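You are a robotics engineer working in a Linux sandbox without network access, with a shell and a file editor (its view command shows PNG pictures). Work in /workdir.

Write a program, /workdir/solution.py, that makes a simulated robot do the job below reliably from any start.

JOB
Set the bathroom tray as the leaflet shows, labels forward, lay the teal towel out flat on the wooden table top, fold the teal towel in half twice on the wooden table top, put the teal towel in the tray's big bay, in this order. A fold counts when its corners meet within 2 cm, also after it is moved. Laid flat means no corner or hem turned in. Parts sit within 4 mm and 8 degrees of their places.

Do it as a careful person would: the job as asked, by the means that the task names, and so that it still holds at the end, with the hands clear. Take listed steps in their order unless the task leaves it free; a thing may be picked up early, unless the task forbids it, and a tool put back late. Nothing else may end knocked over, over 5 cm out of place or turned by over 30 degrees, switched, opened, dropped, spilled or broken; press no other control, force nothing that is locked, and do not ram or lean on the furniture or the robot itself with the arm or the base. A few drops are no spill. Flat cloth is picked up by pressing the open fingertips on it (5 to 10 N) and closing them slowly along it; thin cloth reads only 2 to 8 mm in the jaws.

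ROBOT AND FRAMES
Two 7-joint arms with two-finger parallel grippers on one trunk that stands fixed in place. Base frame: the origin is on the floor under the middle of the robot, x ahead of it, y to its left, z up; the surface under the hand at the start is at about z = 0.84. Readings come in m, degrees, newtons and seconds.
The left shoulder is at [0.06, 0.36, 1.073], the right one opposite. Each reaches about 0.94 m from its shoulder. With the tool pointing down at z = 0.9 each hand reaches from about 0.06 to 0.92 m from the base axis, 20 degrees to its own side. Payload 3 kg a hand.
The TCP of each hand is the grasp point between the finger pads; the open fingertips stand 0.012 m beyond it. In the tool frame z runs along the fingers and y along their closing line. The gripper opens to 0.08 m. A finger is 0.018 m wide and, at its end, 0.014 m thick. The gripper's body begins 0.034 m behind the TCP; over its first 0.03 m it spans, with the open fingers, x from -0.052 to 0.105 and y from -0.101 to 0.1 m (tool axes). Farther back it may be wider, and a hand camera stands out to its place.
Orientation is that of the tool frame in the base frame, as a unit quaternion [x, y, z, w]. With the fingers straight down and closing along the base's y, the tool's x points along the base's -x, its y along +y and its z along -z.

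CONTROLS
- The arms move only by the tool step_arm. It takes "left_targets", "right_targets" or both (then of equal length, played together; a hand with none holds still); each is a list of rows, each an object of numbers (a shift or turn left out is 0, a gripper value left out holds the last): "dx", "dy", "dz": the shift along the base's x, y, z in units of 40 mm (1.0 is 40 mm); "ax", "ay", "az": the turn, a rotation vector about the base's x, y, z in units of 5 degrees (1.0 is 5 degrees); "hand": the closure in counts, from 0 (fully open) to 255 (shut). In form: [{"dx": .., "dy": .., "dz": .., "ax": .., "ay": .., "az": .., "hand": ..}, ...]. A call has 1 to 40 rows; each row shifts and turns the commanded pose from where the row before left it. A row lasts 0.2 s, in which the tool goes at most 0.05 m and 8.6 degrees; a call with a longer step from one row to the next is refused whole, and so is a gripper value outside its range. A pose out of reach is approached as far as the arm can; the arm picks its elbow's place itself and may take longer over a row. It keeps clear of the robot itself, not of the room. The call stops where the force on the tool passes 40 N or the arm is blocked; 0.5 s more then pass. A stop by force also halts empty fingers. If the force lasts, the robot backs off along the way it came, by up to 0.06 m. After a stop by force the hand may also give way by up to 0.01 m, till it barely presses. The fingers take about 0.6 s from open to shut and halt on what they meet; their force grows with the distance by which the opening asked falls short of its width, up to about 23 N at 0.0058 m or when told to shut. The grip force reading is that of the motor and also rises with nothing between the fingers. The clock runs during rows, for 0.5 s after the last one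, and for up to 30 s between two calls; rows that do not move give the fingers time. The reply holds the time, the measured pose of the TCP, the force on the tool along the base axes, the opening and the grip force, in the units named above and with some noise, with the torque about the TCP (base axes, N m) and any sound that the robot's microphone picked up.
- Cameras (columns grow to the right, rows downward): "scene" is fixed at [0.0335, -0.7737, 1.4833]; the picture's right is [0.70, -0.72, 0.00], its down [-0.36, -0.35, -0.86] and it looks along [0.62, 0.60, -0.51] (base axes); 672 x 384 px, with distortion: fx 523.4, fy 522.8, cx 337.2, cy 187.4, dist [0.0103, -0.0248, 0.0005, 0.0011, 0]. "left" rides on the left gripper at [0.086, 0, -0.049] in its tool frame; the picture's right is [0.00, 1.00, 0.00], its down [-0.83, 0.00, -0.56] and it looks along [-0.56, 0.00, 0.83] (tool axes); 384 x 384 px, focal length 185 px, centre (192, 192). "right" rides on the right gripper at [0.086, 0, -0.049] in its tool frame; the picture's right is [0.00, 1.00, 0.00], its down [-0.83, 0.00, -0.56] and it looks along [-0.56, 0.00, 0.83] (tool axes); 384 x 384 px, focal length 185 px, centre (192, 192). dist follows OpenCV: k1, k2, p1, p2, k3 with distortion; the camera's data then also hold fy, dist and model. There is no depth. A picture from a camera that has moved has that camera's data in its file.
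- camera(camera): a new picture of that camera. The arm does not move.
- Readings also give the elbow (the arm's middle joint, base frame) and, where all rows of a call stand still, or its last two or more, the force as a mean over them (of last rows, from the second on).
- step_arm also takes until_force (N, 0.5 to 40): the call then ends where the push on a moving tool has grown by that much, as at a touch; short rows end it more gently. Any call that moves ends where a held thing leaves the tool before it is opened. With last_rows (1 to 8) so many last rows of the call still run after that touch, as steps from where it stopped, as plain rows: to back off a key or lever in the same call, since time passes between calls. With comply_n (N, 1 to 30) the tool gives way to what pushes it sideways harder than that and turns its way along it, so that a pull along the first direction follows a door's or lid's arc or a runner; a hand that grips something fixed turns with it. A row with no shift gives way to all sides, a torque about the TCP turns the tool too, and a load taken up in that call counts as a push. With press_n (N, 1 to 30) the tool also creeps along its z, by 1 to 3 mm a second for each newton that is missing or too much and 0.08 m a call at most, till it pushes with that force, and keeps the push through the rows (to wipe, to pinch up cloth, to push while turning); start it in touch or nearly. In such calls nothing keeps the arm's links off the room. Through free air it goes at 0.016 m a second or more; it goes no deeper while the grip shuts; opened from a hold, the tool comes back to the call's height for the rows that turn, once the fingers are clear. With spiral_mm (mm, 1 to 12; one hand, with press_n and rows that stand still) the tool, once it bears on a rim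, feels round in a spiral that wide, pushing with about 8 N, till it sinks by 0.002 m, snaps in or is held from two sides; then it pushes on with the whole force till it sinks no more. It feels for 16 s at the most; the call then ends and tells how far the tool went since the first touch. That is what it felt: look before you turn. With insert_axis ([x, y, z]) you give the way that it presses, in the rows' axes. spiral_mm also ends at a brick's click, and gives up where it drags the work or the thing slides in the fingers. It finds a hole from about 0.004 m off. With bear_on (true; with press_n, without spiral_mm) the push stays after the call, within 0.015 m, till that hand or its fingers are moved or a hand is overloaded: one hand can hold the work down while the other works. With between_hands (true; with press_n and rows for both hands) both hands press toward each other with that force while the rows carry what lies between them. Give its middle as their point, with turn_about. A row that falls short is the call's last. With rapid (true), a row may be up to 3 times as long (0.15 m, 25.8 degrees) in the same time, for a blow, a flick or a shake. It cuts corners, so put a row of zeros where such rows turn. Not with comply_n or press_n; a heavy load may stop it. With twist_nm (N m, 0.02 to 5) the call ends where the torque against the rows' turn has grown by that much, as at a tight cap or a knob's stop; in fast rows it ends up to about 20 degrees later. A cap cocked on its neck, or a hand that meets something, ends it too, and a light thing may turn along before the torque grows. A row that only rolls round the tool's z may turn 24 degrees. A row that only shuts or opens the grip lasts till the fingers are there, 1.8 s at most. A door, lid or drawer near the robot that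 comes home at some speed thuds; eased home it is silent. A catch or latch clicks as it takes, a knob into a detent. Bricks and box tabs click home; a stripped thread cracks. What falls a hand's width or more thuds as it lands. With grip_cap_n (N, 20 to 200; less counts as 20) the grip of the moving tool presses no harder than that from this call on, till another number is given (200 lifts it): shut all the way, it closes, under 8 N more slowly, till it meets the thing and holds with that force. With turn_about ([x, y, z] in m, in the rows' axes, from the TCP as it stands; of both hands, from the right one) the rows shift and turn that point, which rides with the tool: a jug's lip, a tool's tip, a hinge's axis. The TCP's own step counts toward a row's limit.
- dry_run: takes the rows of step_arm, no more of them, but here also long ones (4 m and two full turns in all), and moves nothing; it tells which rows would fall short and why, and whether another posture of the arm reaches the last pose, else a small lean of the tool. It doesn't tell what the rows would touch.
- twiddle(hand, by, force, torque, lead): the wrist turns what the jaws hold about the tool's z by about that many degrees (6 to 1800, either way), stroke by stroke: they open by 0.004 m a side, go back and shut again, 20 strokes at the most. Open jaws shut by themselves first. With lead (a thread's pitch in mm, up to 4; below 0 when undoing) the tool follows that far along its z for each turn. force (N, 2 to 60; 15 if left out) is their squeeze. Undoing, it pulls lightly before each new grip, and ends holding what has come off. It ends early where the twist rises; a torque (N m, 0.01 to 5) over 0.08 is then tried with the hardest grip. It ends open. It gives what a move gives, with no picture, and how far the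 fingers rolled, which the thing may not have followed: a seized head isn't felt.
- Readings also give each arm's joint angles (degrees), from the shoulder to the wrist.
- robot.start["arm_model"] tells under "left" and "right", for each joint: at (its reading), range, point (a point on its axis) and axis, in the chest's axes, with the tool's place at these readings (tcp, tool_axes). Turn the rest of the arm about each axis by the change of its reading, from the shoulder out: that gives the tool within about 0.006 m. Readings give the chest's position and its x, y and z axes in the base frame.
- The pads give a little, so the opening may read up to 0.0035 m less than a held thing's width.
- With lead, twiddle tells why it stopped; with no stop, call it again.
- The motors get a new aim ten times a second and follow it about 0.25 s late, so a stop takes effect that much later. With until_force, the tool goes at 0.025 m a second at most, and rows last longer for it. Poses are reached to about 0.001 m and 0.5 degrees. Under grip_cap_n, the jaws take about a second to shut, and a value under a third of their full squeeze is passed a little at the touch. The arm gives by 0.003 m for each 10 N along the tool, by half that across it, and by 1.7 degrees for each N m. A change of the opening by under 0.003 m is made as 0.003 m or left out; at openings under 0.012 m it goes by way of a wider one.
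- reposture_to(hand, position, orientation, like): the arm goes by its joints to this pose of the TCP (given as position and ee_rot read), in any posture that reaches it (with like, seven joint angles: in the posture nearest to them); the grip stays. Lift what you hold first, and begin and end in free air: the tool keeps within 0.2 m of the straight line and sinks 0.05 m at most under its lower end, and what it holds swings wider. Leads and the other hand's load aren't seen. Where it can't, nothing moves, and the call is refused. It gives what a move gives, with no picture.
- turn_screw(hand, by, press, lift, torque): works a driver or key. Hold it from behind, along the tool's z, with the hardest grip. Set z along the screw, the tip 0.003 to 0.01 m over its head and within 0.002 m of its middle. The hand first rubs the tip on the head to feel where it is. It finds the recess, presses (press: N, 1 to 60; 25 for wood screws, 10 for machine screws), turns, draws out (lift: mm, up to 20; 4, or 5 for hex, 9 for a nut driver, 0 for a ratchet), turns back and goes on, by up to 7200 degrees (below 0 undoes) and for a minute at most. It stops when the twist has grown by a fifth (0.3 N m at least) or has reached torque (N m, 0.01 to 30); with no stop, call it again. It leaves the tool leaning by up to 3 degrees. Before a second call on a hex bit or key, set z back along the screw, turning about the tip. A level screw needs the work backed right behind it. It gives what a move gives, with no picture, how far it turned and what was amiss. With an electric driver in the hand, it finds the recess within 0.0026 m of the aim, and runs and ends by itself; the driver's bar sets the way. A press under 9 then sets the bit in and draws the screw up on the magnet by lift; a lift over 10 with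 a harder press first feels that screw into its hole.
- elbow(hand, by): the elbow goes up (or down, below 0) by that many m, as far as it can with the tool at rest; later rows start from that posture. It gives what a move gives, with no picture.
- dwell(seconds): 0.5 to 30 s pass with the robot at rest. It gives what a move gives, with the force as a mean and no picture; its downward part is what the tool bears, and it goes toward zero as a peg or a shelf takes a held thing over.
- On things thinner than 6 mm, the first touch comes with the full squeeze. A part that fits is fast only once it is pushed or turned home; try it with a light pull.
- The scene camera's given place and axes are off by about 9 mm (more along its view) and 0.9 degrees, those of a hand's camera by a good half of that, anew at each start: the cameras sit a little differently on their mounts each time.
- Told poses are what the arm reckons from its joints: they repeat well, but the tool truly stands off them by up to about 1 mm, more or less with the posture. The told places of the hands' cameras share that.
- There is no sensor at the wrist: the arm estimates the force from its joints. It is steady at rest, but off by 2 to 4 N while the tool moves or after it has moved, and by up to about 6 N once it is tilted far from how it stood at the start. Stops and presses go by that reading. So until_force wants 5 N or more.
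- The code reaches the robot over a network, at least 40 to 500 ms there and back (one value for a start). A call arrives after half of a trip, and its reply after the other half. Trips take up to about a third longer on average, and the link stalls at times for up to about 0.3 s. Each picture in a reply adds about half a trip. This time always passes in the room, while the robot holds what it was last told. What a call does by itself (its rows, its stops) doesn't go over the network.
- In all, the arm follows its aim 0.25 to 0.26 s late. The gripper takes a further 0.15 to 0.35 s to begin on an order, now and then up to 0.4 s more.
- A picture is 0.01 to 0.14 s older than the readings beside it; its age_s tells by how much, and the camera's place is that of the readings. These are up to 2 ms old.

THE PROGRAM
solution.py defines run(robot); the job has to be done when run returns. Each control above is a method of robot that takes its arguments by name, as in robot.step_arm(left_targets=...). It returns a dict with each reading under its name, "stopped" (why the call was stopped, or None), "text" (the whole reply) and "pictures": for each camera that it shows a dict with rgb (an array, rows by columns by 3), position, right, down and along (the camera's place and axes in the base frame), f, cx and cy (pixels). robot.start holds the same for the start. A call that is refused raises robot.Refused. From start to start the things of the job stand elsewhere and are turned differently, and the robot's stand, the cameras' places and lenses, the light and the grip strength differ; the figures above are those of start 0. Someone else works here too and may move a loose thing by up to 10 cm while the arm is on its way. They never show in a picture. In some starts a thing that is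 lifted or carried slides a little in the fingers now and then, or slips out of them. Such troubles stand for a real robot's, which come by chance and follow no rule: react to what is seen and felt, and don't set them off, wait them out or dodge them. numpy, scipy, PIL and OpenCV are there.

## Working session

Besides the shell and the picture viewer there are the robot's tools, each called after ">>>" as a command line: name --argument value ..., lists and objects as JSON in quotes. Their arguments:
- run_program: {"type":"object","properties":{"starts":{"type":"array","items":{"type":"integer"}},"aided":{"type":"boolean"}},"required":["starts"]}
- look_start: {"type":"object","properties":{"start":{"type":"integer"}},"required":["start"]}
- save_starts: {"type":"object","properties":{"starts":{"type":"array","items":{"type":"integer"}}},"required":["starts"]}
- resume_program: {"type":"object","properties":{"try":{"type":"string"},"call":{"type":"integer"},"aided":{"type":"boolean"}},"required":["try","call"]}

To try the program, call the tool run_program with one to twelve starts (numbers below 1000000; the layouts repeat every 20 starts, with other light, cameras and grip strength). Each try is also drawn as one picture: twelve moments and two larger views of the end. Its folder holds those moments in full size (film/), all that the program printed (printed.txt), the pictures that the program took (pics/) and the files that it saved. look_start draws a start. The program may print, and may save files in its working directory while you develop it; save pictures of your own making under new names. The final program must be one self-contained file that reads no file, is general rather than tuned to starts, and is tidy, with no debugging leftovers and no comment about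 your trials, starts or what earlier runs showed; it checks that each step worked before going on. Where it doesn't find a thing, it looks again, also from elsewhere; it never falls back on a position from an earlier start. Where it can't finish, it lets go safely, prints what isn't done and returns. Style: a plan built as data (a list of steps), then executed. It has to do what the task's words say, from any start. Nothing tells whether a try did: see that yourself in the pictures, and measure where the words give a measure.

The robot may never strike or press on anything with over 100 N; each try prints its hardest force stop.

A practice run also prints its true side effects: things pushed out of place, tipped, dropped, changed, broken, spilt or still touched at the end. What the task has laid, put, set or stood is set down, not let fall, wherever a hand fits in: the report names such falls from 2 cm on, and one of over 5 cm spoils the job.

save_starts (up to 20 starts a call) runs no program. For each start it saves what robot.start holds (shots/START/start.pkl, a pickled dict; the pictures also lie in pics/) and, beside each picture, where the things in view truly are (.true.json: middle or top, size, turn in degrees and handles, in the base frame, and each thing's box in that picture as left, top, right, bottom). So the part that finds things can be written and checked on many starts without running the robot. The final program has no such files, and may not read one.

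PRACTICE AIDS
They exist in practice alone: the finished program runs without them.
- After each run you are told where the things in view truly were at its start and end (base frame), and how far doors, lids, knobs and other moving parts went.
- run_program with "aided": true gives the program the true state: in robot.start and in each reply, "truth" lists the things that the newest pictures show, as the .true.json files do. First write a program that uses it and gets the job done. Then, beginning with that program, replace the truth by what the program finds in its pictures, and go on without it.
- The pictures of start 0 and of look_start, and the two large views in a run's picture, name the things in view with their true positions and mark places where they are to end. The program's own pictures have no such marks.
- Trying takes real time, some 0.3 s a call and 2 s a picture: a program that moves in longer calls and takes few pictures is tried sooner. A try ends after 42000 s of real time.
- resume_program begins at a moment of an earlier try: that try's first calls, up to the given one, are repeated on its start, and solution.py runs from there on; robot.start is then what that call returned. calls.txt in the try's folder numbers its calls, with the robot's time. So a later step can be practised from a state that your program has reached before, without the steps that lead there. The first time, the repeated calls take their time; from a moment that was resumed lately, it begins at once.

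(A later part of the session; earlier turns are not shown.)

```bash
cd /workdir && cat dev/towel.py
```

```text
# The towel when it lies flat, folded once, folded twice and in the bay.
FLAT = Shape(TOWEL_LENGTH, TOWEL_WIDTH, 0.004, 0.022)
STRIP = Shape(0.411, 0.144, 0.011, 0.021, 0.021)
PACKET = Shape(0.203, 0.146, 0.016, 0.017)
STOWED = Shape(0.204, 0.145, 0.02, 0.026)
SHOULDER_ROOM = 0.28
# How far from the middle of the far hem the first fold ends, along that hem and short of it. It leaves the upper layer
# a little gathered, because that layer gains on the lower one in the second fold.
FIRST_FOLD_ENDS = {"left": (0.1405, 0.0375), "right": (0.1565, 0.0335)}
# How much farther a hand lays its corner for each degree that it has come to lean.
LEAN_THROW = 0.0003
# The ways of the hands: how far along, and how high over the table.
DRAG_ARC = ((0.04, 0.395), (0.13, 0.375), (0.20, 0.335), (0.28, 0.27), (0.33, 0.21))
LAY_ARC = ((-0.036, 0.3), (-0.036, 0.225), (0.055, 0.222), (0.125, 0.2), (0.195, 0.155), (0.25, 0.09), (0.28, 0.027))
# The same, by shares of the whole way.
FIRST_FOLD_ARC = ((0.1, 0.06), (0.45, 0.135), (0.6, 0.13), (0.9, 0.06), (1.0, 0.03))
SECOND_FOLD_ARC = ((0.08, 0.06), (0.42, 0.17), (0.6, 0.165), (0.9, 0.08), (1.0, 0.045))
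# The ways with the folded towel: how far toward its fold, and how high.
LIFT_ARC = ((0.01, 0.06), (0.03, 0.1), (0.1, 0.18), (0.13, 0.26))
STOW_ARC = ((0.22, 0.25), (0.22, 0.18), (0.15, 0.16), (0.1, 0.11), (0.06, 0.055), (0.04, 0.034), (0.0, 0.032))
# It is drawn this far past the bay's middle, and swings this far in behind the hand.
STOW_LEAD, STOW_SWING = 0.008, 0.01


@dataclass(frozen=True)
class Bite:
    """How the fingers take so many layers of the towel at a hem."""
    depth: float  # of the inner finger from the hem
    gap: float  # of the outer finger from the hem
    step: float  # how much higher the inner finger stands
    skim: int  # for how many eighths of its stroke the outer finger stays down on the table
    press: float
    thinnest: float  # the least opening at which they hold all the layers


ONE_LAYER = Bite(0.038, 0.012, 0.0, 0, 8.0, 0.0022)
TWO_LAYERS = Bite(0.047, 0.007, 0.007, 4, 11.0, 0.0068)
FOUR_LAYERS = Bite(0.07, 0.004, 0.0178, 3, 18.0, 0.0118)


@dataclass
class Pinch:
    """Where the open fingers are pressed on the cloth, which may lie higher by the doubt. A ploughing pinch keeps its inner finger still."""
    pose: np.ndarray
    opening: float
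    plough: np.ndarray = None
    bite: Bite = ONE_LAYER
    doubt: float = 0.0

    def rows(self, share):
        """The rows in which the fingers come to bear and shut, from this share of their opening on.

        The lower one skims the table till it has reached the cloth."""
        steps = 4 if self.plough is None else 8
        stroke, slope, rows = self.opening / steps, abs(tool_axes(self.pose)[2, 1]), [{}] * (1 + round(self.doubt / 0.002))
        for k in range(min(round((1.0 - share) * steps) + 1, steps), steps + 1):
            shift = np.array([0.0, 0.0, -slope / 2]) if self.plough is None else self.plough / 2 - (0.0, 0.0, slope * (k <= self.bite.skim))
            rows.append(Arms.row(self.pose, shifted(self.pose, *(shift * stroke))) | {"hand": counts(self.opening - k * stroke)})
        return [*rows, {}, {}]


@dataclass
class Grasp:
    """How both hands take the towel: their pinches and the corners by which these are aimed."""
    pinches: dict
    tips: dict
    twist: float = 0.0  # of the left hand against the line between the tips
    short: bool = False  # whether that line is a short hem

    def is_like(self, other):
        return other is not None and all(np.linalg.norm(self.pinches[hand].pose[:2] - other.pinches[hand].pose[:2]) < 0.06 for hand in HANDS)


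def on_table(p, opening):
    """The pose at which the open fingertips stand about this place, the lower one just over the table."""
    across, closing, along = tool_axes(p).T
    depth = FINGERTIP * abs(along[2]) + 0.009 * abs(across[2]) + (opening / 2 + 0.01) * abs(closing[2])
    return shifted(p, *(-FINGERTIP * along[:2]), TABLE + 0.0032 + depth - p[2])


def crowds(hand, p):
    """Whether the wrist comes close to the other arm's shoulder at this pose."""
    return np.linalg.norm((backed(p, 0.207)[:3] - SHOULDER[other_than(hand)])[:2]) < SHOULDER_ROOM


def eased(hand, p, along):
    """The pose, brought in reach; where the arm would be cramped by its own shoulder, it leans along this line."""
    p, toward = p.copy(), along * np.sign(along @ (SHOULDER[hand] - p[:3])[:2])
    for _ in range(18):
        if wrist_distance(hand, p) < WRIST_NEAR + 0.022:
            p[4:] += toward
    return in_reach(hand, p)


def corner_pinch(hand, corner, sense, yaw, lean=0.0):
    """A pinch across the hem that runs ahead of the corner (sense 1) or behind it (-1), at about this yaw."""
    along = corner.ahead if sense > 0 else corner.behind
    narrow = np.clip(corner.ahead @ corner.behind, 0.0, 0.5)
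    xy = corner.xy + (0.026 + 0.02 * narrow) * along + (0.013 - 0.005 * narrow) * sense * left_of(along)
    p = pose(xy, TABLE + 0.02, yaw + wrap(heading(along) - yaw, 180.0), lean * along)
    for _ in range(12):
        if crowds(hand, in_reach(hand, p)):
            p[4:] -= along * np.sign(along[0])
    return Pinch(on_table(eased(hand, p, along), 0.047), 0.047)


def top_pinch(hand, xy, yaw):
    """A pinch with both fingers on the cloth, which takes only its top layer."""
    return Pinch(on_table(in_reach(hand, pose(xy, TABLE + 0.02, yaw)), 0.04), 0.04, doubt=0.02)


def hem_pinch(hand, hem, inward, yaw, bite):
    """A pinch with one finger on the table outside the hem and the other on top of the layers."""
    opening = bite.depth + bite.gap
    tilt = math.degrees(math.asin(bite.step / (opening + 0.014)))
    p = pose(hem + inward * (bite.depth - bite.gap) / 2, TABLE + 0.02, yaw, inward * tilt)
    p = on_table(eased(hand, p, left_of(inward)), opening)
    closing = tool_axes(p)[:, 1]
    return Pinch(p, opening, closing * np.sign(closing[:2] @ inward), bite)


def hem_grasp(left, right, sense, short):
    """The grasp on the corners of a hem. The left hand pinches across the long hem, which it holds to the end, if it can do so upright."""
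    direction, twist = heading(right.xy - left.xy), 90.0 * short
    pinches = {"left": corner_pinch("left", left, -sense if short else sense, direction + twist),
               "right": corner_pinch("right", right, -sense, direction + 180.0, 18.0 * short)}
    if short and abs(tool_axes(pinches["left"].pose)[2, 1]) > 0.1:
        pinches["left"], twist = corner_pinch("left", left, sense, direction, 18.0), 0.0
    return Grasp(pinches, {"left": left.xy, "right": right.xy}, twist, short)


def fold_grasp(left, right):
    """The grasp on the near hem of the flat towel, a little inside its corners."""
    along, tips = unit(right - left), {"left": left, "right": right}
    return Grasp({hand: hem_pinch(hand, tip + SIDE[hand] * 0.05 * along, left_of(along), heading(along) + 180.0 * (hand == "right"), ONE_LAYER)
                  for hand, tip in tips.items()}, tips)


def top_grasp(cloth, left, right):
    """The grasp on the top layer just inside any two tips."""
    direction = heading(right.xy - left.xy)
    return Grasp({"left": top_pinch("left", cloth.spot_near(left.xy), direction),
                  "right": top_pinch("right", cloth.spot_near(right.xy), direction + 180.0)}, {})


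def arc(hand, start, end, shape):
    """Poses from one to the other at the heights of the shape."""
    return [in_reach(hand, pose(p, TABLE + z, p[3], p[4:])) for p, z in ((start + (end - start) * t, z) for t, z in shape)]


class TowelFolder:
    """Lays the towel out beside the tray, with its long side across the robot, folds it and puts it in the bay."""

    def __init__(self, arms, eyes, setter):
        self.arms, self.eyes, self.setter = arms, eyes, setter
        self.front = None
        self.view = None
        self.twists = {}
        self.last_grasp = self.lowest_tip = None
        self.misses = self.tows = 0

    # Seeing

    @property
    def side(self):
        """The y of the tray's side that faces the towel."""
        return placed(solid((TRAY_OUTLINE, 0.0)), self.setter.tray)[:, 1].min()

    def cloth(self, shape=FLAT):
        """The towel in the newest view from above, taken to be as high as this shape."""
        x = self.setter.tray[0]
        return Cloth(self.view, Chart((x - 0.3, self.side - 0.75), (x + 0.28, self.side + 0.22), 0.0015), TABLE + shape.height)

    def look(self, over=None):
        """Clears the hands and looks down on the towel, from other places too till all of it is in sight."""
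        x, self.view = self.setter.tray[0], None
        over = np.array([x + 0.06, self.side - 0.24]) if over is None else over
        for _ in range(3):
            self.rise()
            at = (min(over[0] + 0.044, x + 0.17), over[1])
            self.arms.travel({"left": REST["left"], "right": in_reach("right", pose(at, 1.16, 0.0, LOOK_DOWN))}, opening=0.08, rest=1)
            self.view = self.eyes.look("right")
            cloth = self.cloth()
            if cloth.is_whole:
                break
            over = np.array([cloth.outline[:, 0].max() - 0.07, cloth.middle[1]])
        if self.front is None:
            self.front = cloth.table_front()

    def close_look(self, hand, xy, radius):
        return Cloth(self.eyes.look(hand), Chart(xy - radius - 0.06, xy + radius + 0.06, 0.001), TABLE + FLAT.height)

    def is_over_table(self, xy, margin=0.005):
        """Whether the place is on the table's bare front part, at least the margin away from the tray."""
        return self.front + 0.008 < xy[0] < self.front + 0.35 and xy[1] < self.side - margin

    def tips(self, shape):
        """The towel's corners: near left, near right, far right and far left."""
        return np.array([corner.xy for corner in self.cloth(shape).quad()])

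    def lies(self, shape):
        return self.view is not None and self.cloth(shape).has_shape(shape) and all(map(self.is_over_table, self.tips(shape)))

    def lies_flat(self):
        """Whether the towel lies flat, and where the hands can get at its corners to fold it."""
        if not self.lies(FLAT):
            return False
        near_left, near_right, _, far_left = self.tips(FLAT)
        return (np.linalg.norm(far_left - SHOULDER["left"][:2]) < 0.94 and far_left[1] < self.side - 0.025
                and abs(heading(near_right - near_left) + 90.0) < 20.0 and self.allows(fold_grasp(near_left, near_right)))

    def lies_stowed(self):
        if self.view is None:
            return False
        bay, cloth = placed(solid((BAY_OUTLINE, 0.0)), self.setter.tray)[:, :2], self.cloth(STOWED)
        return cloth.has_shape(STOWED) and min(depth_inside(bay, xy) for xy in cloth.outline) > -0.009

    def off_tray(self, pinch):
        """The pose of the pinch, shifted if its fingers would graze the tray's side."""
        across, closing, _ = np.abs(tool_axes(pinch.pose)[1])
        over = pinch.pose[1] + closing * (pinch.opening / 2 + 0.024) + across * 0.011 - self.side
        return shifted(pinch.pose, dy=-over) if 0.0 < over < 0.02 else pinch.pose

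    def has_room(self, hand, pinch):
        """Whether the hand can get to this pinch without meeting the table, the tray or the leaflet behind the towel."""
        p, table = self.off_tray(pinch), block((self.front + 0.5, self.side, TABLE - 0.1, 0.0), (1.0, 2.0, 0.1))
        leaflet = block((self.front + 0.53, self.side - 0.385, TABLE, 0.0), (0.2, 0.44, 0.11))
        return (p[0] > self.front + 0.015 and np.linalg.norm(p[4:]) < 36.0 and reachable(hand, p) and pose_clearance(p, HAND_BODY, [table]) > 0.003
                and pose_clearance(p, hand_points(pinch.opening), [leaflet, *self.setter.blocks()]) > 0.002)

    def allows(self, grasp):
        return all(self.has_room(hand, pinch) for hand, pinch in grasp.pinches.items())

    # Handling

    def rise(self, hands=HANDS):
        low = {hand: self.arms.pose(hand) for hand in hands if self.arms.pose(hand)[2] < 0.99}
        if low:
            self.arms.move({hand: in_reach(hand, shifted(p, max(0.3 - p[0], 0.0), 0.0, 1.02 - p[2])) for hand, p in low.items()})

    def hover(self, pinches):
        """Brings the open hands over their pinches."""
        ways = {hand: [in_reach(hand, shifted(pinch.pose, dz=z)) for z in (0.17, 0.06)] for hand, pinch in pinches.items()}
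        self.arms.travel(ways, opening=next(iter(pinches.values())).opening, rest=1)
        for hand, way in ways.items():
            self.arms.check(hand, way[-1])

    def aim(self, pinches, tips):
        """Hovers, and shifts each pinch by as much as its corner turns out to lie elsewhere."""
        self.hover(pinches)
        for hand, tip in tips.items():
            pinches[hand].pose[:2] += self.close_look(hand, tip, 0.015).tip_offset(tip)

    def take_end(self, tip, hem, inward, bite):
        """The right hand pinches all layers of the folded towel near this tip, with one finger just outside the outermost."""
        pinch = hem_pinch("right", hem, inward, wrap(heading(inward) + 90.0, 180.0), bite)
        self.hover({"right": pinch})
        cloth = self.close_look("right", hem, 0.04)
        cloth.tip_offset(tip)
        shift = inward * cloth.hem_offset(hem, inward)
        pinch.pose[:2] += shift
        self.pinch({"right": pinch})
        return hem + shift

    def pinch(self, pinches):
        """Presses the fingertips on the cloth and closes them slowly."""
        bite = next(iter(pinches.values())).bite
        starts = {hand: backed(self.off_tray(pinch), pinch.doubt) for hand, pinch in pinches.items()}
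        self.arms.move({hand: [shifted(start, dz=0.025), start] for hand, start in starts.items()}, step=0.025)
        try:
            self.arms.play({hand: pinch.rows(1.0) for hand, pinch in pinches.items()}, press_n=bite.press)
        except Setback:
            # A hard spot under the closing fingers, or a pleat that slips between them, ends the call early.
            share = min(self.arms.width(hand) / pinch.opening for hand, pinch in pinches.items())
            if share > 0.5:
                self.arms.play({hand: pinch.rows(share) for hand, pinch in pinches.items()}, press_n=0.7 * bite.press)
            else:
                self.arms.grip(pinches, (0.0, 0.0))
        self.check_held(pinches, bite.thinnest)

    def check_held(self, hands, thinnest):
        for hand in hands:
            if not thinnest <= self.arms.width(hand) <= 0.03:
                raise Setback(f"the {hand} hand does not hold the towel as it should")

    def carry(self, ways, bite=ONE_LAYER, step=0.03):
        """Moves the hands with the towel, which thins a little in the fingers as it hangs."""
        for _ in range(3):
            self.arms.move(ways, step=step)
            self.check_held(ways, 0.8 * bite.thinnest)
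            misses = np.max([[self.arms.miss(hand, p)[0] for p in way] for hand, way in ways.items()], 0)
            if misses[-1] <= 0.015:
                return
            for hand in ways:
                self.arms.call("elbow", hand=hand, by=0.1)
            ways = {hand: way[np.argmin(misses):] for hand, way in ways.items()}
        raise Setback("the hands fell short with the towel")

    def release(self, goals, opening):
        """Opens the hands on their way to these poses, so that they stroke the cloth toward its hem and not back from it."""
        ways = {hand: np.linspace(self.arms.pose(hand), goal, 7) for hand, goal in goals.items()}
        self.arms.grip(goals, max(*map(self.arms.width, goals), 0.006) + 0.006)
        self.arms.play({hand: [Arms.row(a, b) | {"hand": counts(opening * share)} for a, b, share in zip(way, way[1:], (0.5, 0.7, 0.9, 1, 1, 1))]
                        for hand, way in ways.items()})

    def span(self, xy, z, direction, length, inward=0.0, back=0.0):
        """The poses in which the hands hold a hem that runs from the left one, at xy, in this direction."""
        along = towards(direction)
        return tuple(in_reach(hand, pose(xy + along * length * (hand == "right"), z, direction + self.twists[hand],
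                                         SIDE[hand] * inward * along - (back, 0.0))) for hand in HANDS)

    def carry_hem(self, spans, step=0.03):
        self.carry(dict(zip(HANDS, zip(*spans))), step=step)

    def hem_in_hand(self):
        """The direction and the distance from the left hand to the right one."""
        reach = (self.arms.pose("right") - self.arms.pose("left"))[:2]
        return heading(reach), np.linalg.norm(reach)

    # Laying flat

    def grasps(self, by_hems):
        """The grasps that the hands have room for: those on hems first, if they are wanted, then those on any two tips far apart."""
        cloth = self.cloth()
        is_open = cloth.area > 0.7 * TOWEL_LENGTH * TOWEL_WIDTH
        pairs = [(flaw, *order) for flaw, first, second in cloth.tip_pairs() for order in ((first, second, 1), (second, first, -1))
                 if self.is_over_table(first.xy, -0.01) and self.is_over_table(second.xy, -0.01)]
        hems, others = [], []
        for flaw, left, right, sense in pairs:
            direction, chord = heading(right.xy - left.xy), np.linalg.norm(right.xy - left.xy)
            short = chord < TOWEL_WIDTH + 0.025
            if by_hems and flaw < 3.9 and chord > 0.235 and -140.0 < direction < 10.0 and (short or is_open):
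                hems.append(hem_grasp(left, right, sense, short))
            if chord > 0.29 and abs(direction + 90.0) < 45.0:
                others.append((flaw / 2 + abs(chord - 0.405) / 0.02, len(others), top_grasp(cloth, left, right)))
        return filter(self.allows, (*hems, *(other[-1] for other in sorted(others))))

    def take(self, grasp):
        for hand in HANDS:
            self.arms.straighten(hand, ELBOW_OUT)
        if crowds("left", grasp.pinches["left"].pose):
            self.arms.travel({"right": in_reach("right", shifted(grasp.pinches["right"].pose, dz=0.17))}, rest=1)
            self.arms.straighten("right", ELBOW_WIDE)
        self.twists = {"left": grasp.twist, "right": 180.0}
        self.aim(grasp.pinches, grasp.tips)
        self.pinch(grasp.pinches)

    def take_corner(self, expected):
        """The right hand looks for a corner near this place and pinches it, while the left one keeps its hold; tells at which yaw."""
        for radius in (0.09, 0.11, 0.13):
            try:
                self.arms.travel({"right": pose(expected - (0.0, 0.09), 1.05, 45.0)}, opening=0.08, rest=1)
                corners = self.close_look("right", expected, radius).corners()
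                for corner, (sense, yaw) in itertools.product(corners, ((1, 0.0), (-1, 90.0))):
                    pinch = corner_pinch("right", corner, sense, yaw)
                    if np.linalg.norm(corner.xy - expected) < radius and self.has_room("right", pinch):
                        self.aim({"right": pinch}, {"right": corner.xy})
                        self.pinch({"right": pinch})
                        return yaw
            except Setback:
                self.arms.grip(["right"], 0.05)
                self.arms.move({"right": shifted(self.arms.pose("right"), dz=0.06)})
        raise Setback("the towel's far corner could not be taken")

    def drag_open(self):
        """With a short hem in the hands: draws the towel out toward the robot and gives the right hand its far left corner."""
        gathered = 0.022 * (self.twists["left"] != 0.0)
        y = self.side - 0.08 - gathered
        far = min(self.front + 0.36, SHOULDER["left"][0] + math.sqrt(0.88 ** 2 - (y - SHOULDER["left"][1]) ** 2))
        length = TOWEL_WIDTH - 0.057 - gathered / 3

        def at(back, z, direction=-88.0):
            return self.span(np.array([far - back, y]), TABLE + z, direction, length, 15.0)

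        direction, held = self.hem_in_hand()
        lifted = self.span(self.arms.pose("left")[:2] + 0.03 * left_of(towards(direction)), 1.0, direction, held, 18.0)
        self.carry_hem([lifted, at(0.12, 0.44, -75.0), at(0.03, 0.44, -85.0)], step=0.04)
        self.carry_hem([at(0.0, 0.43)], step=0.008)
        backs, heights = np.transpose(DRAG_ARC)
        last = far - max(self.front + 0.03, 0.315)
        brush = [at(back, np.interp(back, backs, heights)) for back in (*backs[backs < last - 0.01], last)]
        self.carry_hem([*brush, at(last, 0.05)])
        self.arms.grip(["right"], 0.05)
        self.arms.move({"left": pose((max(far - 0.41, 0.2), y + 0.02), TABLE + 0.025, self.arms.pose("left")[3], (0.0, -15.0)),
                        "right": shifted(self.arms.pose("right"), 0.02, -0.02, 0.06)})
        self.twists = {"left": self.twists["left"] - 90.0, "right": self.take_corner(np.array([far - 0.09, y + 0.03 + gathered]))}

    def hang_and_lay(self):
        """With a long hem in the hands: hangs the towel over the table's front, draws the hem taut and lays it away."""
        left, right = self.arms.pose("left"), self.arms.pose("right")
        direction, held = self.hem_in_hand()
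        hang = np.array([self.front + 0.008, self.side - 0.058])

        def at(x, z, length):
            return self.span(hang + (x, 0.0), TABLE + z, -90.0, length, back=max(0.343 - hang[0] - x, 0.0) * 320)

        if direction > -45.0:
            yaw, ahead = self.twists["right"], shifted(left, max(0.28 - left[0], 0.0), 0.0, 0.02)
            lift = [(left, pose(right[:2] - (0.0, 0.03), 0.98, yaw - 10.0)), (ahead, pose(ahead[:2] + min(held, 0.28) * towards(-45.0), 1.05, yaw - 45.0))]
        else:
            lift = [self.span(np.array([max(left[0] - 0.03, 0.35), left[1]]), 1.0, max(direction, -90.0), min(held, 0.33))]
        turning = self.span(np.array([max(hang[0], 0.36), hang[1]]), 1.18, -70.0, min(held, 0.29))
        self.carry_hem([*lift, turning, at(0.0, 0.34, min(held, 0.30))], step=0.045)
        self.arms.touch({"right": at(0.0, 0.34, 0.38)[1]}, 7, step=0.01)
        length = self.hem_in_hand()[1] - 0.008
        self.carry_hem([at(x, z, length) for x, z in LAY_ARC])
        beyond = {hand: in_reach(hand, shifted(self.arms.pose(hand), 0.04, SIDE[hand] * 0.01)) for hand in HANDS}
        self.release({hand: shifted(on_table(p, 0.04), dz=0.004) for hand, p in beyond.items()}, 0.04)

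    def tow(self):
        """Where no two tips can be taken: draws the towel along the table by one, so that it falls open another way."""
        cloth = self.cloth()
        tips = sorted((corner.xy for corner in cloth.corners()), key=lambda xy: xy[1] - xy[0] / 2)
        spots = [cloth.spot_near((np.clip(x, self.front + 0.04, self.front + 0.32), y)) for x, y in (*tips, cloth.middle)]
        pinches = [pinch for xy in spots if self.has_room("right", pinch := top_pinch("right", xy, 90.0))]
        if not pinches:
            raise Setback("the towel lies where it cannot be taken")
        pinch, self.tows = {"right": pinches[self.tows % len(pinches)]}, self.tows + 1
        self.hover(pinch)
        self.pinch(pinch)
        self.trail("right")

    def trail(self, hand):
        """Lifts the tip that the hand holds, trails the towel across the table from it and lets go."""
        here = self.arms.pose(hand)
        ends = [(0.16, 0.03), (0.14, 0.46)] if hand == "right" else [(0.3, 0.22), (0.05, 0.05)]
        start, end = (pose((self.front + x, self.side - y), 0.0, here[3]) for x, y in ends)
        way = arc(hand, start, end, ((0.0, 0.44), (0.35, 0.36), (0.75, 0.2), (1.0, 0.03)))
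        self.arms.move({hand: [shifted(here, max(0.3 - here[0], 0.0), 0.0, 0.03), *way]}, step=0.03)
        self.arms.grip([hand], 0.05)

    def lay_flat(self):
        """Lifts the towel and lays it out till it is flat. After misses in a row, or a grasp that did not help, it is taken in other ways."""
        for _ in range(6):
            if self.view is None:
                self.look()
            if self.lies_flat():
                self.tows = 0
                return
            grasps = self.grasps(by_hems=self.misses % 4 < 2) if self.misses % 4 < 3 else ()
            grasp = next((grasp for grasp in grasps if not grasp.is_like(self.last_grasp)), None)
            self.misses += 1
            if grasp:
                self.take(grasp)
                if grasp.short:
                    self.drag_open()
                self.hang_and_lay()
            else:
                self.tow()
            self.misses, self.last_grasp = 0, grasp
            self.look()

    # Folding

    def fold_once(self):
        """Both hands take the near corners over to the far ones."""
        near_left, near_right, far_right, far_left = self.tips(FLAT)
        grasp, along, middle = fold_grasp(near_left, near_right), unit(far_right - far_left), (far_left + far_right) / 2
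        self.aim(grasp.pinches, grasp.tips)
        self.pinch(grasp.pinches)
        ways = {}
        for hand, (aside, short) in FIRST_FOLD_ENDS.items():
            start, end = self.arms.pose(hand), middle - SIDE[hand] * aside * along - short * left_of(along)
            *way, last = arc(hand, start, pose(end, 0.0, start[3], start[4:]), FIRST_FOLD_ARC)
            ways[hand] = [*way, shifted(on_table(last, 0.05), *(LEAN_THROW * (start - last)[4:]), 0.0148)]
        self.carry(ways)
        self.arms.grip(HANDS, 0.05)
        self.lowest_tip = far_right
        self.look(middle - 0.034 * left_of(along))

    def fold_twice(self):
        """The right hand takes the strip's left end over to its right end."""
        near_left, _, far_right, far_left = self.tips(STRIP)
        along = unit(far_right - far_left)
        # The upper layer hides the lower one's corner; unless the towel has moved, that is where it was before the first fold.
        if self.lowest_tip is not None and np.linalg.norm(self.lowest_tip - far_right) < 0.015:
            far_right = self.lowest_tip
        self.take_end(far_left, far_left + 0.05 * unit(near_left - far_left), along, TWO_LAYERS)
        start = self.arms.pose("right")
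        end = pose(far_right - 0.0457 * along - 0.0433 * left_of(along), 0.0, start[3])
        self.carry({"right": arc("right", start, end, SECOND_FOLD_ARC)}, TWO_LAYERS)
        self.arms.grip(["right"], 0.06)
        # The open fingers pass on over the end, so that it cannot stay rolled back.
        self.arms.move({"right": shifted(self.arms.pose("right"), *(0.07 * along))}, step=0.014)
        self.look(end[:2] - 0.04 * along)

    def stow(self):
        """Lifts the folded towel by its open end and draws it over the tray's rim into the bay, which pulls all its layers taut."""
        near_left, near_right, far_right, far_left = tips = self.tips(PACKET)
        inward, across = unit(near_left + far_left - near_right - far_right), unit(near_right - far_right)
        hems, cloth = [far_right + distance * across for distance in (0.052, 0.06, 0.07)], self.cloth(PACKET)
        hem = next((xy for xy in hems if cloth.is_bare(xy - 0.022 * inward, 0.012)), hems[-1])
        hem = self.take_end(far_right, hem, inward, FOUR_LAYERS)
        start, bay = self.arms.pose("right"), self.setter.on_tray((*BAY_OUTLINE.mean(0), TRAY_FLOOR, 180.0))
        turn = wrap(bay[3] - heading(inward))
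        end = bay[:2] + turned(hem + (FOUR_LAYERS.depth - STOW_LEAD) * inward + STOW_SWING * across - tips.mean(0), turn)
        lift = [pose(start[:2] + back * inward, TABLE + z, start[3]) for back, z in LIFT_ARC]
        lay = [pose(end + back * towards(bay[3]), bay[2] + z, start[3] + turn) for back, z in STOW_ARC]
        self.arms.move({"right": lift[0]}, step=0.03)
        if self.arms.width("right") < FOUR_LAYERS.thinnest:
            self.release({"right": pose(start[:2] - 0.036 * inward, TABLE + 0.038, start[3])}, 0.05)
            raise Setback("a layer slipped from the fingers")
        self.carry({"right": lift[1:] + lay[:1]}, FOUR_LAYERS)
        self.carry({"right": lay[1:]}, FOUR_LAYERS, step=0.015)
        self.release({"right": shifted(lay[-1], *(-0.036 * towards(bay[3])))}, 0.05)
        self.look(bay[:2])

    def let_go(self):
        """After a setback: sets down on the table what the hands still hold of the towel, and looks at it."""
        holding = [hand for hand in HANDS if 0.0015 < self.arms.width(hand) < 0.025]
        if any(self.arms.pose(hand)[2] > TABLE + 0.07 or self.arms.pose(hand)[0] < self.front for hand in holding):
            hand, other = holding[-1], other_than(holding[-1])
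            self.arms.grip([other], 0.05)
            self.rise([other])
            self.setter.go(other, REST[other], 0.05)
            self.trail(hand)
        self.arms.grip(HANDS, 0.06)
        self.look()
```

```bash
cd /workdir && ls runs/072_start2019 && for f in dev/st3.py dev/st4.py dev/st5.py dev/st6.py; do echo "== $f"; cat $f; done | head -220
```

```text
calls.txt
film
film.png
pics
printed.txt
solution.py
== dev/st3.py
import subprocess,sys,re,numpy as np
from scipy import optimize
out=subprocess.run(['python3','dev/st.py',*'54 56 57 60 62 63'.split()],capture_output=True,text=True,cwd='/workdir').stdout.split('\n'); D={}
for l in out:
    if not l: continue
    k,st=l.split()[:2]; a,b,c=l.split('|'); n=[int(x) for x in re.findall(r'-?\d+',c)]
    D.setdefault(k,{}).setdefault(st,([int(x) for x in b.split()],n))
K=[k for k,d in D.items() if len(d)>1 and d['STOW'][1][7]<26 and d['FOLD'][1][7]<30]
L=np.array([D[k]['FOLD'][0] for k in K],float); F=np.array([D[k]['FOLD'][1][:6] for k in K],float); S=np.array([D[k]['STOW'][1][:6] for k in K],float)
np.set_printoptions(precision=2,suppress=True,linewidth=150)
# end = A @ fold2 state, shrunk toward the identity
X=F-F.mean(0); Y=(S-F)-(S-F).mean(0); B=np.linalg.solve(X.T@X+60*np.eye(6),X.T@Y); res=Y-X@B; print(len(K),'mean change',(S-F).mean(0)); print(np.eye(6)+B); print('res sd',res.std(0))
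new=np.array([k[:2]=='63' for k in K]); m=F[new].mean(0); print('063 f2 mean',m,'sd',F[new].std(0),'lead',L[new].mean(0),L[new].std(0),'end',S[new].mean(0))
dev=np.concatenate([F[[k[:2]==r for k in K]]-F[[k[:2]==r for k in K]].mean(0) for r in ('60','63','63')]); devL=np.concatenate([L[[k[:2]==r for k in K]]-L[[k[:2]==r for k in K]].mean(0) for r in ('62','63')])
rng=np.random.default_rng(0); N=40000; d0=dev[rng.integers(len(dev),size=N)]+rng.normal(0,1,(N,6)); r0=res[rng.integers(len(res),size=N)]+rng.normal(0,.8,(N,6)); l0=devL[rng.integers(len(devL),size=N)]+rng.normal(0,.8,(N,2))
def mx(P,z=0):
    C=np.stack([np.c_[np.zeros(len(P)),P[:,:3]],np.c_[np.zeros(len(P)),P[:,3:]],np.tile(np.arange(4)*z,(len(P),1))],-1); return np.linalg.norm(C[:,:,None]-C[:,None],axis=-1).max((1,2))
def sim(c,show=False):
    lead,dx,rl,rdx,u,v=c; f=m+d0+np.array([rl,-.83*lead-.14*dx+u,u,rdx,.2*lead+.84*dx+v,v]); s=f+(S-F).mean(0)+(f-F.mean(0))@B+r0; f1=np.linalg.norm(L[new].mean(0)+l0+(lead,dx),axis=1)
    soft=lambda x:np.mean(1/(1+np.exp(-(x-20)/.5))); p=[soft(f1),soft(mx(f)),soft(mx(s)),soft(mx(f,5.5)),soft(mx(s,5.5))]
    if show: print(np.array(c,float),'P f1 %.3f f2 %.3f end %.3f | 3D f2 %.2f end %.2f'%tuple(p),'end mean',s.mean(0))
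    return .25*p[0]+p[1]+p[2]
for c in ([0]*6,[2,0,0,0,0,0],[2,1.5,0,0,0,0],[3,1.5,0,0,0,0],[3,1.5,-2,0,0,0],[3,1.5,-2,0,-1,0],[4,0,0,0,0,0]): sim(c,1)
o=optimize.minimize(sim,np.zeros(6),method='Powell',options=dict(xtol=.1,ftol=1e-3)); sim(o.x,1)
print()
for c in ([2.5,1,0,0,0,-2],[2.5,1,0,0,1.5,-2],[2.5,1,0,0,1.5,-3],[2.5,1,0,0,3,-3],[2.5,1,-1.5,0,1.5,-2],[2.5,1,0,1,1.5,-2],[3,1,0,0,2,-2.5],[3,1,-1,1,2,-2.5],[3,1,-1,1,4,-3]): sim(c,1)
== dev/st4.py
import re,glob,sys,numpy as np
R={}
for f in sorted(sum([glob.glob('/workdir/runs/0%s*/log.txt'%a) for a in sys.argv[1:]],[])):
    st=None
    for l in open(f):
        if l.strip().isupper() and l[0]!=' ' and len(l.split())==1: st=l.strip()
        elif l.startswith('    quad') and st:
            m=re.search(r'sides \(([\d ]+)\) bow (\d+) area (\d+)',l)
            R.setdefault(st,[]).append([*map(int,m[1].split()),int(m[2]),int(m[3])]); st=None
for k in ('HANG_AND_LAY','FOLD_ONCE','FOLD_TWICE','STOW'):
    A=np.array(R[k]); print(k,len(A))
    for c in A.T: print('  ',np.sort(c)[:5],np.median(c),np.sort(c)[-5:])
== dev/st5.py
import re,glob,sys,numpy as np
R=[]
for f in sorted(sum([glob.glob('/workdir/runs/0%s*/log.txt'%a) for a in sys.argv[1:]],[])):
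    st=None; last=None; O=None; pre=None
    for l in open(f):
        if l.strip().isupper() and l[0]!=' ' and len(l.split())==1: st=l.strip(); ws=[]; hem=0; pin=None; stop=0
        elif l.startswith('  held') and st: ws.append(float(l.split()[1])*1e3)
        elif ' hem ' in l: hem=int(l.split()[-1])
        elif l.startswith('  pinch'): pin=eval(l[7:].strip().replace('] [','],['))
        elif 'RAISE' in l: stop=1
        elif ' look t' in l:
            C=[[int(x) for x in m.split()] for m in re.findall(r'\(([-\d ]+)\)',l)]
            if len(C)!=4: continue
            C=np.array([c+[843]*(3-len(c)) for c in C],float)
            if st=='FOLD_TWICE' and last is not None:
                L=np.argsort(-last[:,1]); a,b=sorted(L[:2],key=lambda k:last[k,2]); c,d=sorted(L[2:],key=lambda k:last[k,2]); O=[c,d,b,a]
                D=C[O]-C[O[0]]; pre=np.c_[-D[1:,1],D[1:,0]]
            if st=='STOW' and pre is not None and ws:
                D=C[O]-C[O[0]]; post=D[1:,:2]; d=post-pre
                R.append((d[0,0],'%s pre u %3d %3d %3d du %3d %3d %3d dv %3d %3d %3d z %2d w %s hem %2d stop %d pin %s'%(f.split('/')[-2][1:].replace('_start',':'),*pre[:,0],*d[:,0],*d[:,1],D[3,2],' '.join('%.1f'%w for w in ws),hem,stop,pin)))
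            last=C; st=None
for _,r in sorted(R): print(r)
== dev/st6.py
import glob,pickle,numpy as np,sys
R=[]
for d in sorted(sum([glob.glob('/workdir/runs/0%s_*'%a) for a in sys.argv[1:]],[])):
    F=sorted(glob.glob(d+'/p*.pkl'))
    if not F: continue
    t=pickle.load(open(F[-1],'rb'))['truth'].get('teal towel'); t0=pickle.load(open(F[-3],'rb'))['truth'].get('teal towel')
    if t['lies_open']>.3: continue
    C=np.array(t['own_corners'])*1e3; C0=np.array(t0['own_corners'])*1e3; O=np.argsort(C0[:,2]); du=(C[O[1],0]-C[O[0],0])+(C0[O[1],1]-C0[O[0],1])
    R.append((du,d[-8:],t['top_z'],t0['top_z'],t.get('size'),t['lies_open'],F[-1]))
for r in sorted(R): print('%3.0f'%r[0],*r[1:-1])
print(t)
print(' '.join(r[-1] for r in sorted(R)[:3]+sorted(R)[-6:]))
```

```bash
cd /workdir && cat dev/main.py; cat dev/mkb.sh; cat dev/mkfull.sh; cat dev/mkfinal.sh
```

```text
LEAFLET_ORDER = (ORANGE, GREEN, PINK, DISH, SOAP, MUG, COVER)
# A picture in which the geometry breaks down counts as a setback too.
SETBACKS = (Setback, ValueError, IndexError, cv2.error)


@dataclass
class Step:
    """A step of the job: how it is done, whether its result holds, and how the hands come free after a setback."""
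    name: str
    do: Callable
    holds: Callable
    recover: Callable
    tries: int


def make_plan(setter, folder):
    return [
        Step("find the tray and its parts", setter.survey, setter.knows_all, setter.let_go, 4),
        *(Step(f"set the {part.name}", partial(setter.set, part), partial(setter.is_seated, part), setter.recover, 5) for part in LEAFLET_ORDER),
        Step("check the tray", partial(setter.check, LEAFLET_ORDER), lambda: setter.checked, setter.recover, 4),
        Step("lay the towel flat", folder.lay_flat, folder.lies_flat, folder.let_go, 8),
        Step("fold the towel once", folder.fold_once, partial(folder.lies, STRIP), folder.let_go, 5),
        Step("fold the towel again", folder.fold_twice, partial(folder.lies, PACKET), folder.let_go, 5),
        Step("put the towel in the bay", folder.stow, folder.lies_stowed, folder.let_go, 5),
    ]


def execute(plan):
    """Does the steps in order and returns those that are left undone.

    After a setback it goes on from the last step whose result still holds."""
    index, shaken = 0, False
    while index < len(plan):
        try:
            if shaken:
                plan[index].recover()
                index, shaken = next((k + 1 for k in range(index, -1, -1) if plan[k].holds()), 0), False
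                continue
            plan[index].do()
            if not plan[index].holds():
                raise Setback("it did not come out right")
            print(f"done: {plan[index].name}")
            index += 1
        except SETBACKS as setback:
            print(f"setback: {plan[index].name}: {setback}")
            plan[index].tries -= 1
            shaken = True
            if plan[index].tries <= 0:
                break
    return plan[index:]


def run(robot):
    arms = Arms(robot)
    eyes = Eyes(arms)
    setter = TraySetter(arms, eyes)
    undone = execute(make_plan(setter, TowelFolder(arms, eyes, setter)))
    for finish in (*(step.recover for step in undone[:1]), setter.park):
        try:
            finish()
        except SETBACKS as setback:
            print(f"setback while clearing the hands: {setback}")
    print("not done: " + ", ".join(step.name for step in undone) if undone else "the job is done")
#!/bin/bash
cd /workdir; echo "$1" > dev/var.py; X="dev/cloth.py dev/towel.py" dev/mk.sh dev/e36.py
#!/bin/bash
X="dev/cloth.py dev/towel.py dev/main.py" /workdir/dev/mk.sh dev/dbgw.py dev/full.py "$@"
#!/bin/bash
cd /workdir; cat dev/{core,see,find,room,tray,cloth,towel,main}.py > solution.py; python3 -m py_compile solution.py && wc -l solution.py
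```

```bash
cd /workdir && cat dev/st.py; python3 dev/st.py 71 | head -40; cat dev/e36.py
```

```text
import re,glob,sys,numpy as np
for f in sorted(sum([glob.glob('/workdir/runs/0%s*/log.txt'%a) for a in sys.argv[1:]],[])):
    globals().pop('O',0); st=None; last=None; ws=[]; hem=""
    for l in open(f):
        if l.strip().isupper() and l[0]!=' ' and len(l.split())==1: st=l.strip(); ws=[]; hem=''
        elif l.startswith('  held'): ws.append(l.split()[1])
        elif ' hem ' in l: hem=l.split()[-1]
        elif ' look t' in l:
            C=[[int(x) for x in m.split()] for m in re.findall(r'\(([-\d ]+)\)',l)]
            if len(C)!=4: continue
            C=np.array([c+[843]*(3-len(c)) for c in C],float)
            if st=='SMOOTH': ws=['','']
            if st in('FOLD_TWICE','STOW','SMOOTH') and last is not None and ws:
                if st=='FOLD_TWICE':
                    L=np.argsort(-last[:,1]); a,b=sorted(L[:2],key=lambda k:last[k,2]); c,d=sorted(L[2:],key=lambda k:last[k,2]); O=[c,d,b,a]; pre='%3d %3d'%tuple((last[b]-last[a])[[1,0]]*[-1,1])
                elif st=='STOW' and 'O' not in dir(): O=list(np.argsort(last[:,2]))
                def rel(C):
                    u=np.array([0,-1.]) if st=='FOLD_TWICE' else np.array([1.,0]); v=np.array([-u[1],u[0]]); D=C[O]-C[O[0]]
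                    return 'u %3d %3d %3d v %3d %3d %3d z %2d'%(*(D[1:,:2]@u),*(D[1:,:2]@v),D[:,2].max())+' max %2d'%max(np.linalg.norm((p-q)[:2]) for p in C for q in C)
                print(f.split('/')[-2][1:].replace('_start',':'),st[:4],ws[0],ws[-1],hem,'|',pre if st=='FOLD_TWICE' else '','|',rel(C))
            last=C; st=None
71:1205 FOLD 0.0084 0.0077 -2 |  21   7 | u  -1  -2  -7 v   2   8   7 z 25 max  9
71:1205 STOW 0.0143 0.0129 -9 |  | u   0   8   0 v   2   6   9 z 16 max 10
71:1207 FOLD 0.0072 0.0069 -5 |  14   4 | u   1   4  -7 v   3   1   0 z 22 max 11
71:1207 STOW 0.0141 0.0129 -3 |  | u  -1   8  -2 v   4   2   2 z 19 max 10
71:1208 FOLD 0.0078 0.0072 -1 |  15   4 | u  -4   2 -12 v   6  -2   1 z 24 max 14
71:1208 STOW 0.015 0.0135 -3 |  | u   2  13  -3 v   0  -8  -4 z 17 max 16
71:1210 FOLD 0.0072 0.0068 -0 |  14   4 | u  -4   3 -12 v   7   4   6 z 21 max 15
71:1210 STOW 0.0136 0.0128 -5 |  | u   1  12  -2 v  -2  -3  -2 z 18 max 14
71:1212 FOLD 0.008 0.007 0 |  15   4 | u  -1  -1 -11 v   1   1  -1 z 18 max 11
71:1212 STOW 0.016 0.0141 -7 |  | u   2   7  -2 v   1   2   0 z 17 max  9
71:1213 FOLD 0.0079 0.0068 -2 |  17   5 | u   0   0 -11 v   7   6   7 z 21 max 13
71:1213 STOW 0.0148 0.0137 -5 |  | u   3  13   0 v   2   1   0 z 19 max 13
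71:1214 FOLD 0.0075 0.0068 -1 |  16   7 | u  -8  -2 -14 v  12   5   3 z 18 max 14
71:1214 STOW 0.0158 0.0128 -2 |  | u   0  11   0 v   7  -4  -4 z 17 max 15
71:1215 FOLD 0.0078 0.0067 -2 |  17   3 | u  -2   0  -9 v   6   7   7 z 17 max 11
71:1215 STOW 0.0143 0.0132 -4 |  | u   0   8  -2 v   6   7   7 z 17 max 10
71:1216 FOLD 0.0088 0.0077 -1 |  18   2 | u   0   3  -4 v   1   1   2 z 25 max  7
71:1216 STOW 0.0171 0.015 -5 |  | u   2   5  -1 v   3   6   4 z 17 max  7
71:1217 FOLD 0.0081 0.0075 0 |  18   5 | u  -2  -3  -9 v   6   6   4 z 18 max  9
71:1217 STOW 0.0143 0.0123 -4 |  | u  13  11  11 v  -3   0  -3 z 15 max 13
71:1218 FOLD 0.0083 0.0074 -1 |  14   5 | u  -2  -3 -16 v   4   4   4 z 19 max 16
71:1218 STOW 0.0144 0.013 -5 |  | u   8   7  -3 v   3   4   3 z 17 max 11
71:1219 FOLD 0.0086 0.0076 -1 |  11   2 | u  -4  -1 -16 v  12   6   7 z 22 max 17
71:1219 STOW 0.0149 0.0135 -4 |  | u   8  16   2 v   3  -5   0 z 21 max 16
CAL={2019:([0.5556, 0.111, 0.84, 0.1123], [-0.00752, -0.00097, 0.00061, -0.00284, 0.00268, -0.00055])}
def corners(a,tag,O=[1,0,3,2]):
    snap(a,tag,'right'); C=np.array(TR['teal towel']['own_corners'])[O]; p=a.pose('right'); u=-left_of(towards(p[3])); D=np.c_[(C-p[:3])[:,:2]@u,(C-p[:3])[:,:2]@left_of(u),C[:,2]-p[2]]
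    log('%-8s'%tag,'w %.1f f %.0f tcp z %.1f'%(1e3*a.width('right'),a.now['right_ft_force'][2],1e3*(p[2]-TABLE)),*map(mm,D),'max %.1f'%(1e3*max(np.linalg.norm((p-q)[:2]) for p in C for q in C)))
    return C
@guarded
def run(a):
    global FOUR_LAYERS
    E=Eyes(a); S=TraySetter(a,E); S.tray=S.first_tray=np.array(CAL[START][0]); E.mounts['right']=np.array(CAL[START][1]); F=TowelFolder(a,E,S)
    src=open('/workdir/dev/var.py').read(); exec(src,globals())
    F.view=E.look('right'); F.front=S.tray[0]-.18; corners(a,'start')
    if globals().get('WATCH'):
        wrapm(TowelFolder,'pinch',lambda s,r,*k: corners(a,'pinched'))
        wrapm(TowelFolder,'carry',lambda s,r,*k,**kk: corners(a,'carried'))
        wrapm(TowelFolder,'release',lambda s,r,*k: corners(a,'released'))
    F.stow(); C=np.array(TR['teal towel']['own_corners'])[[1,0,3,2]]; D=(C-C[0])*1e3
    log('FINAL u %3d %3d %3d v %3d %3d %3d z %2d %2d %2d'%(*D[1:,0],*D[1:,1],*D[1:,2]),'max %.1f'%(1e3*max(np.linalg.norm((p-q)[:2]) for p in C for q in C)),F.lies_stowed())
```

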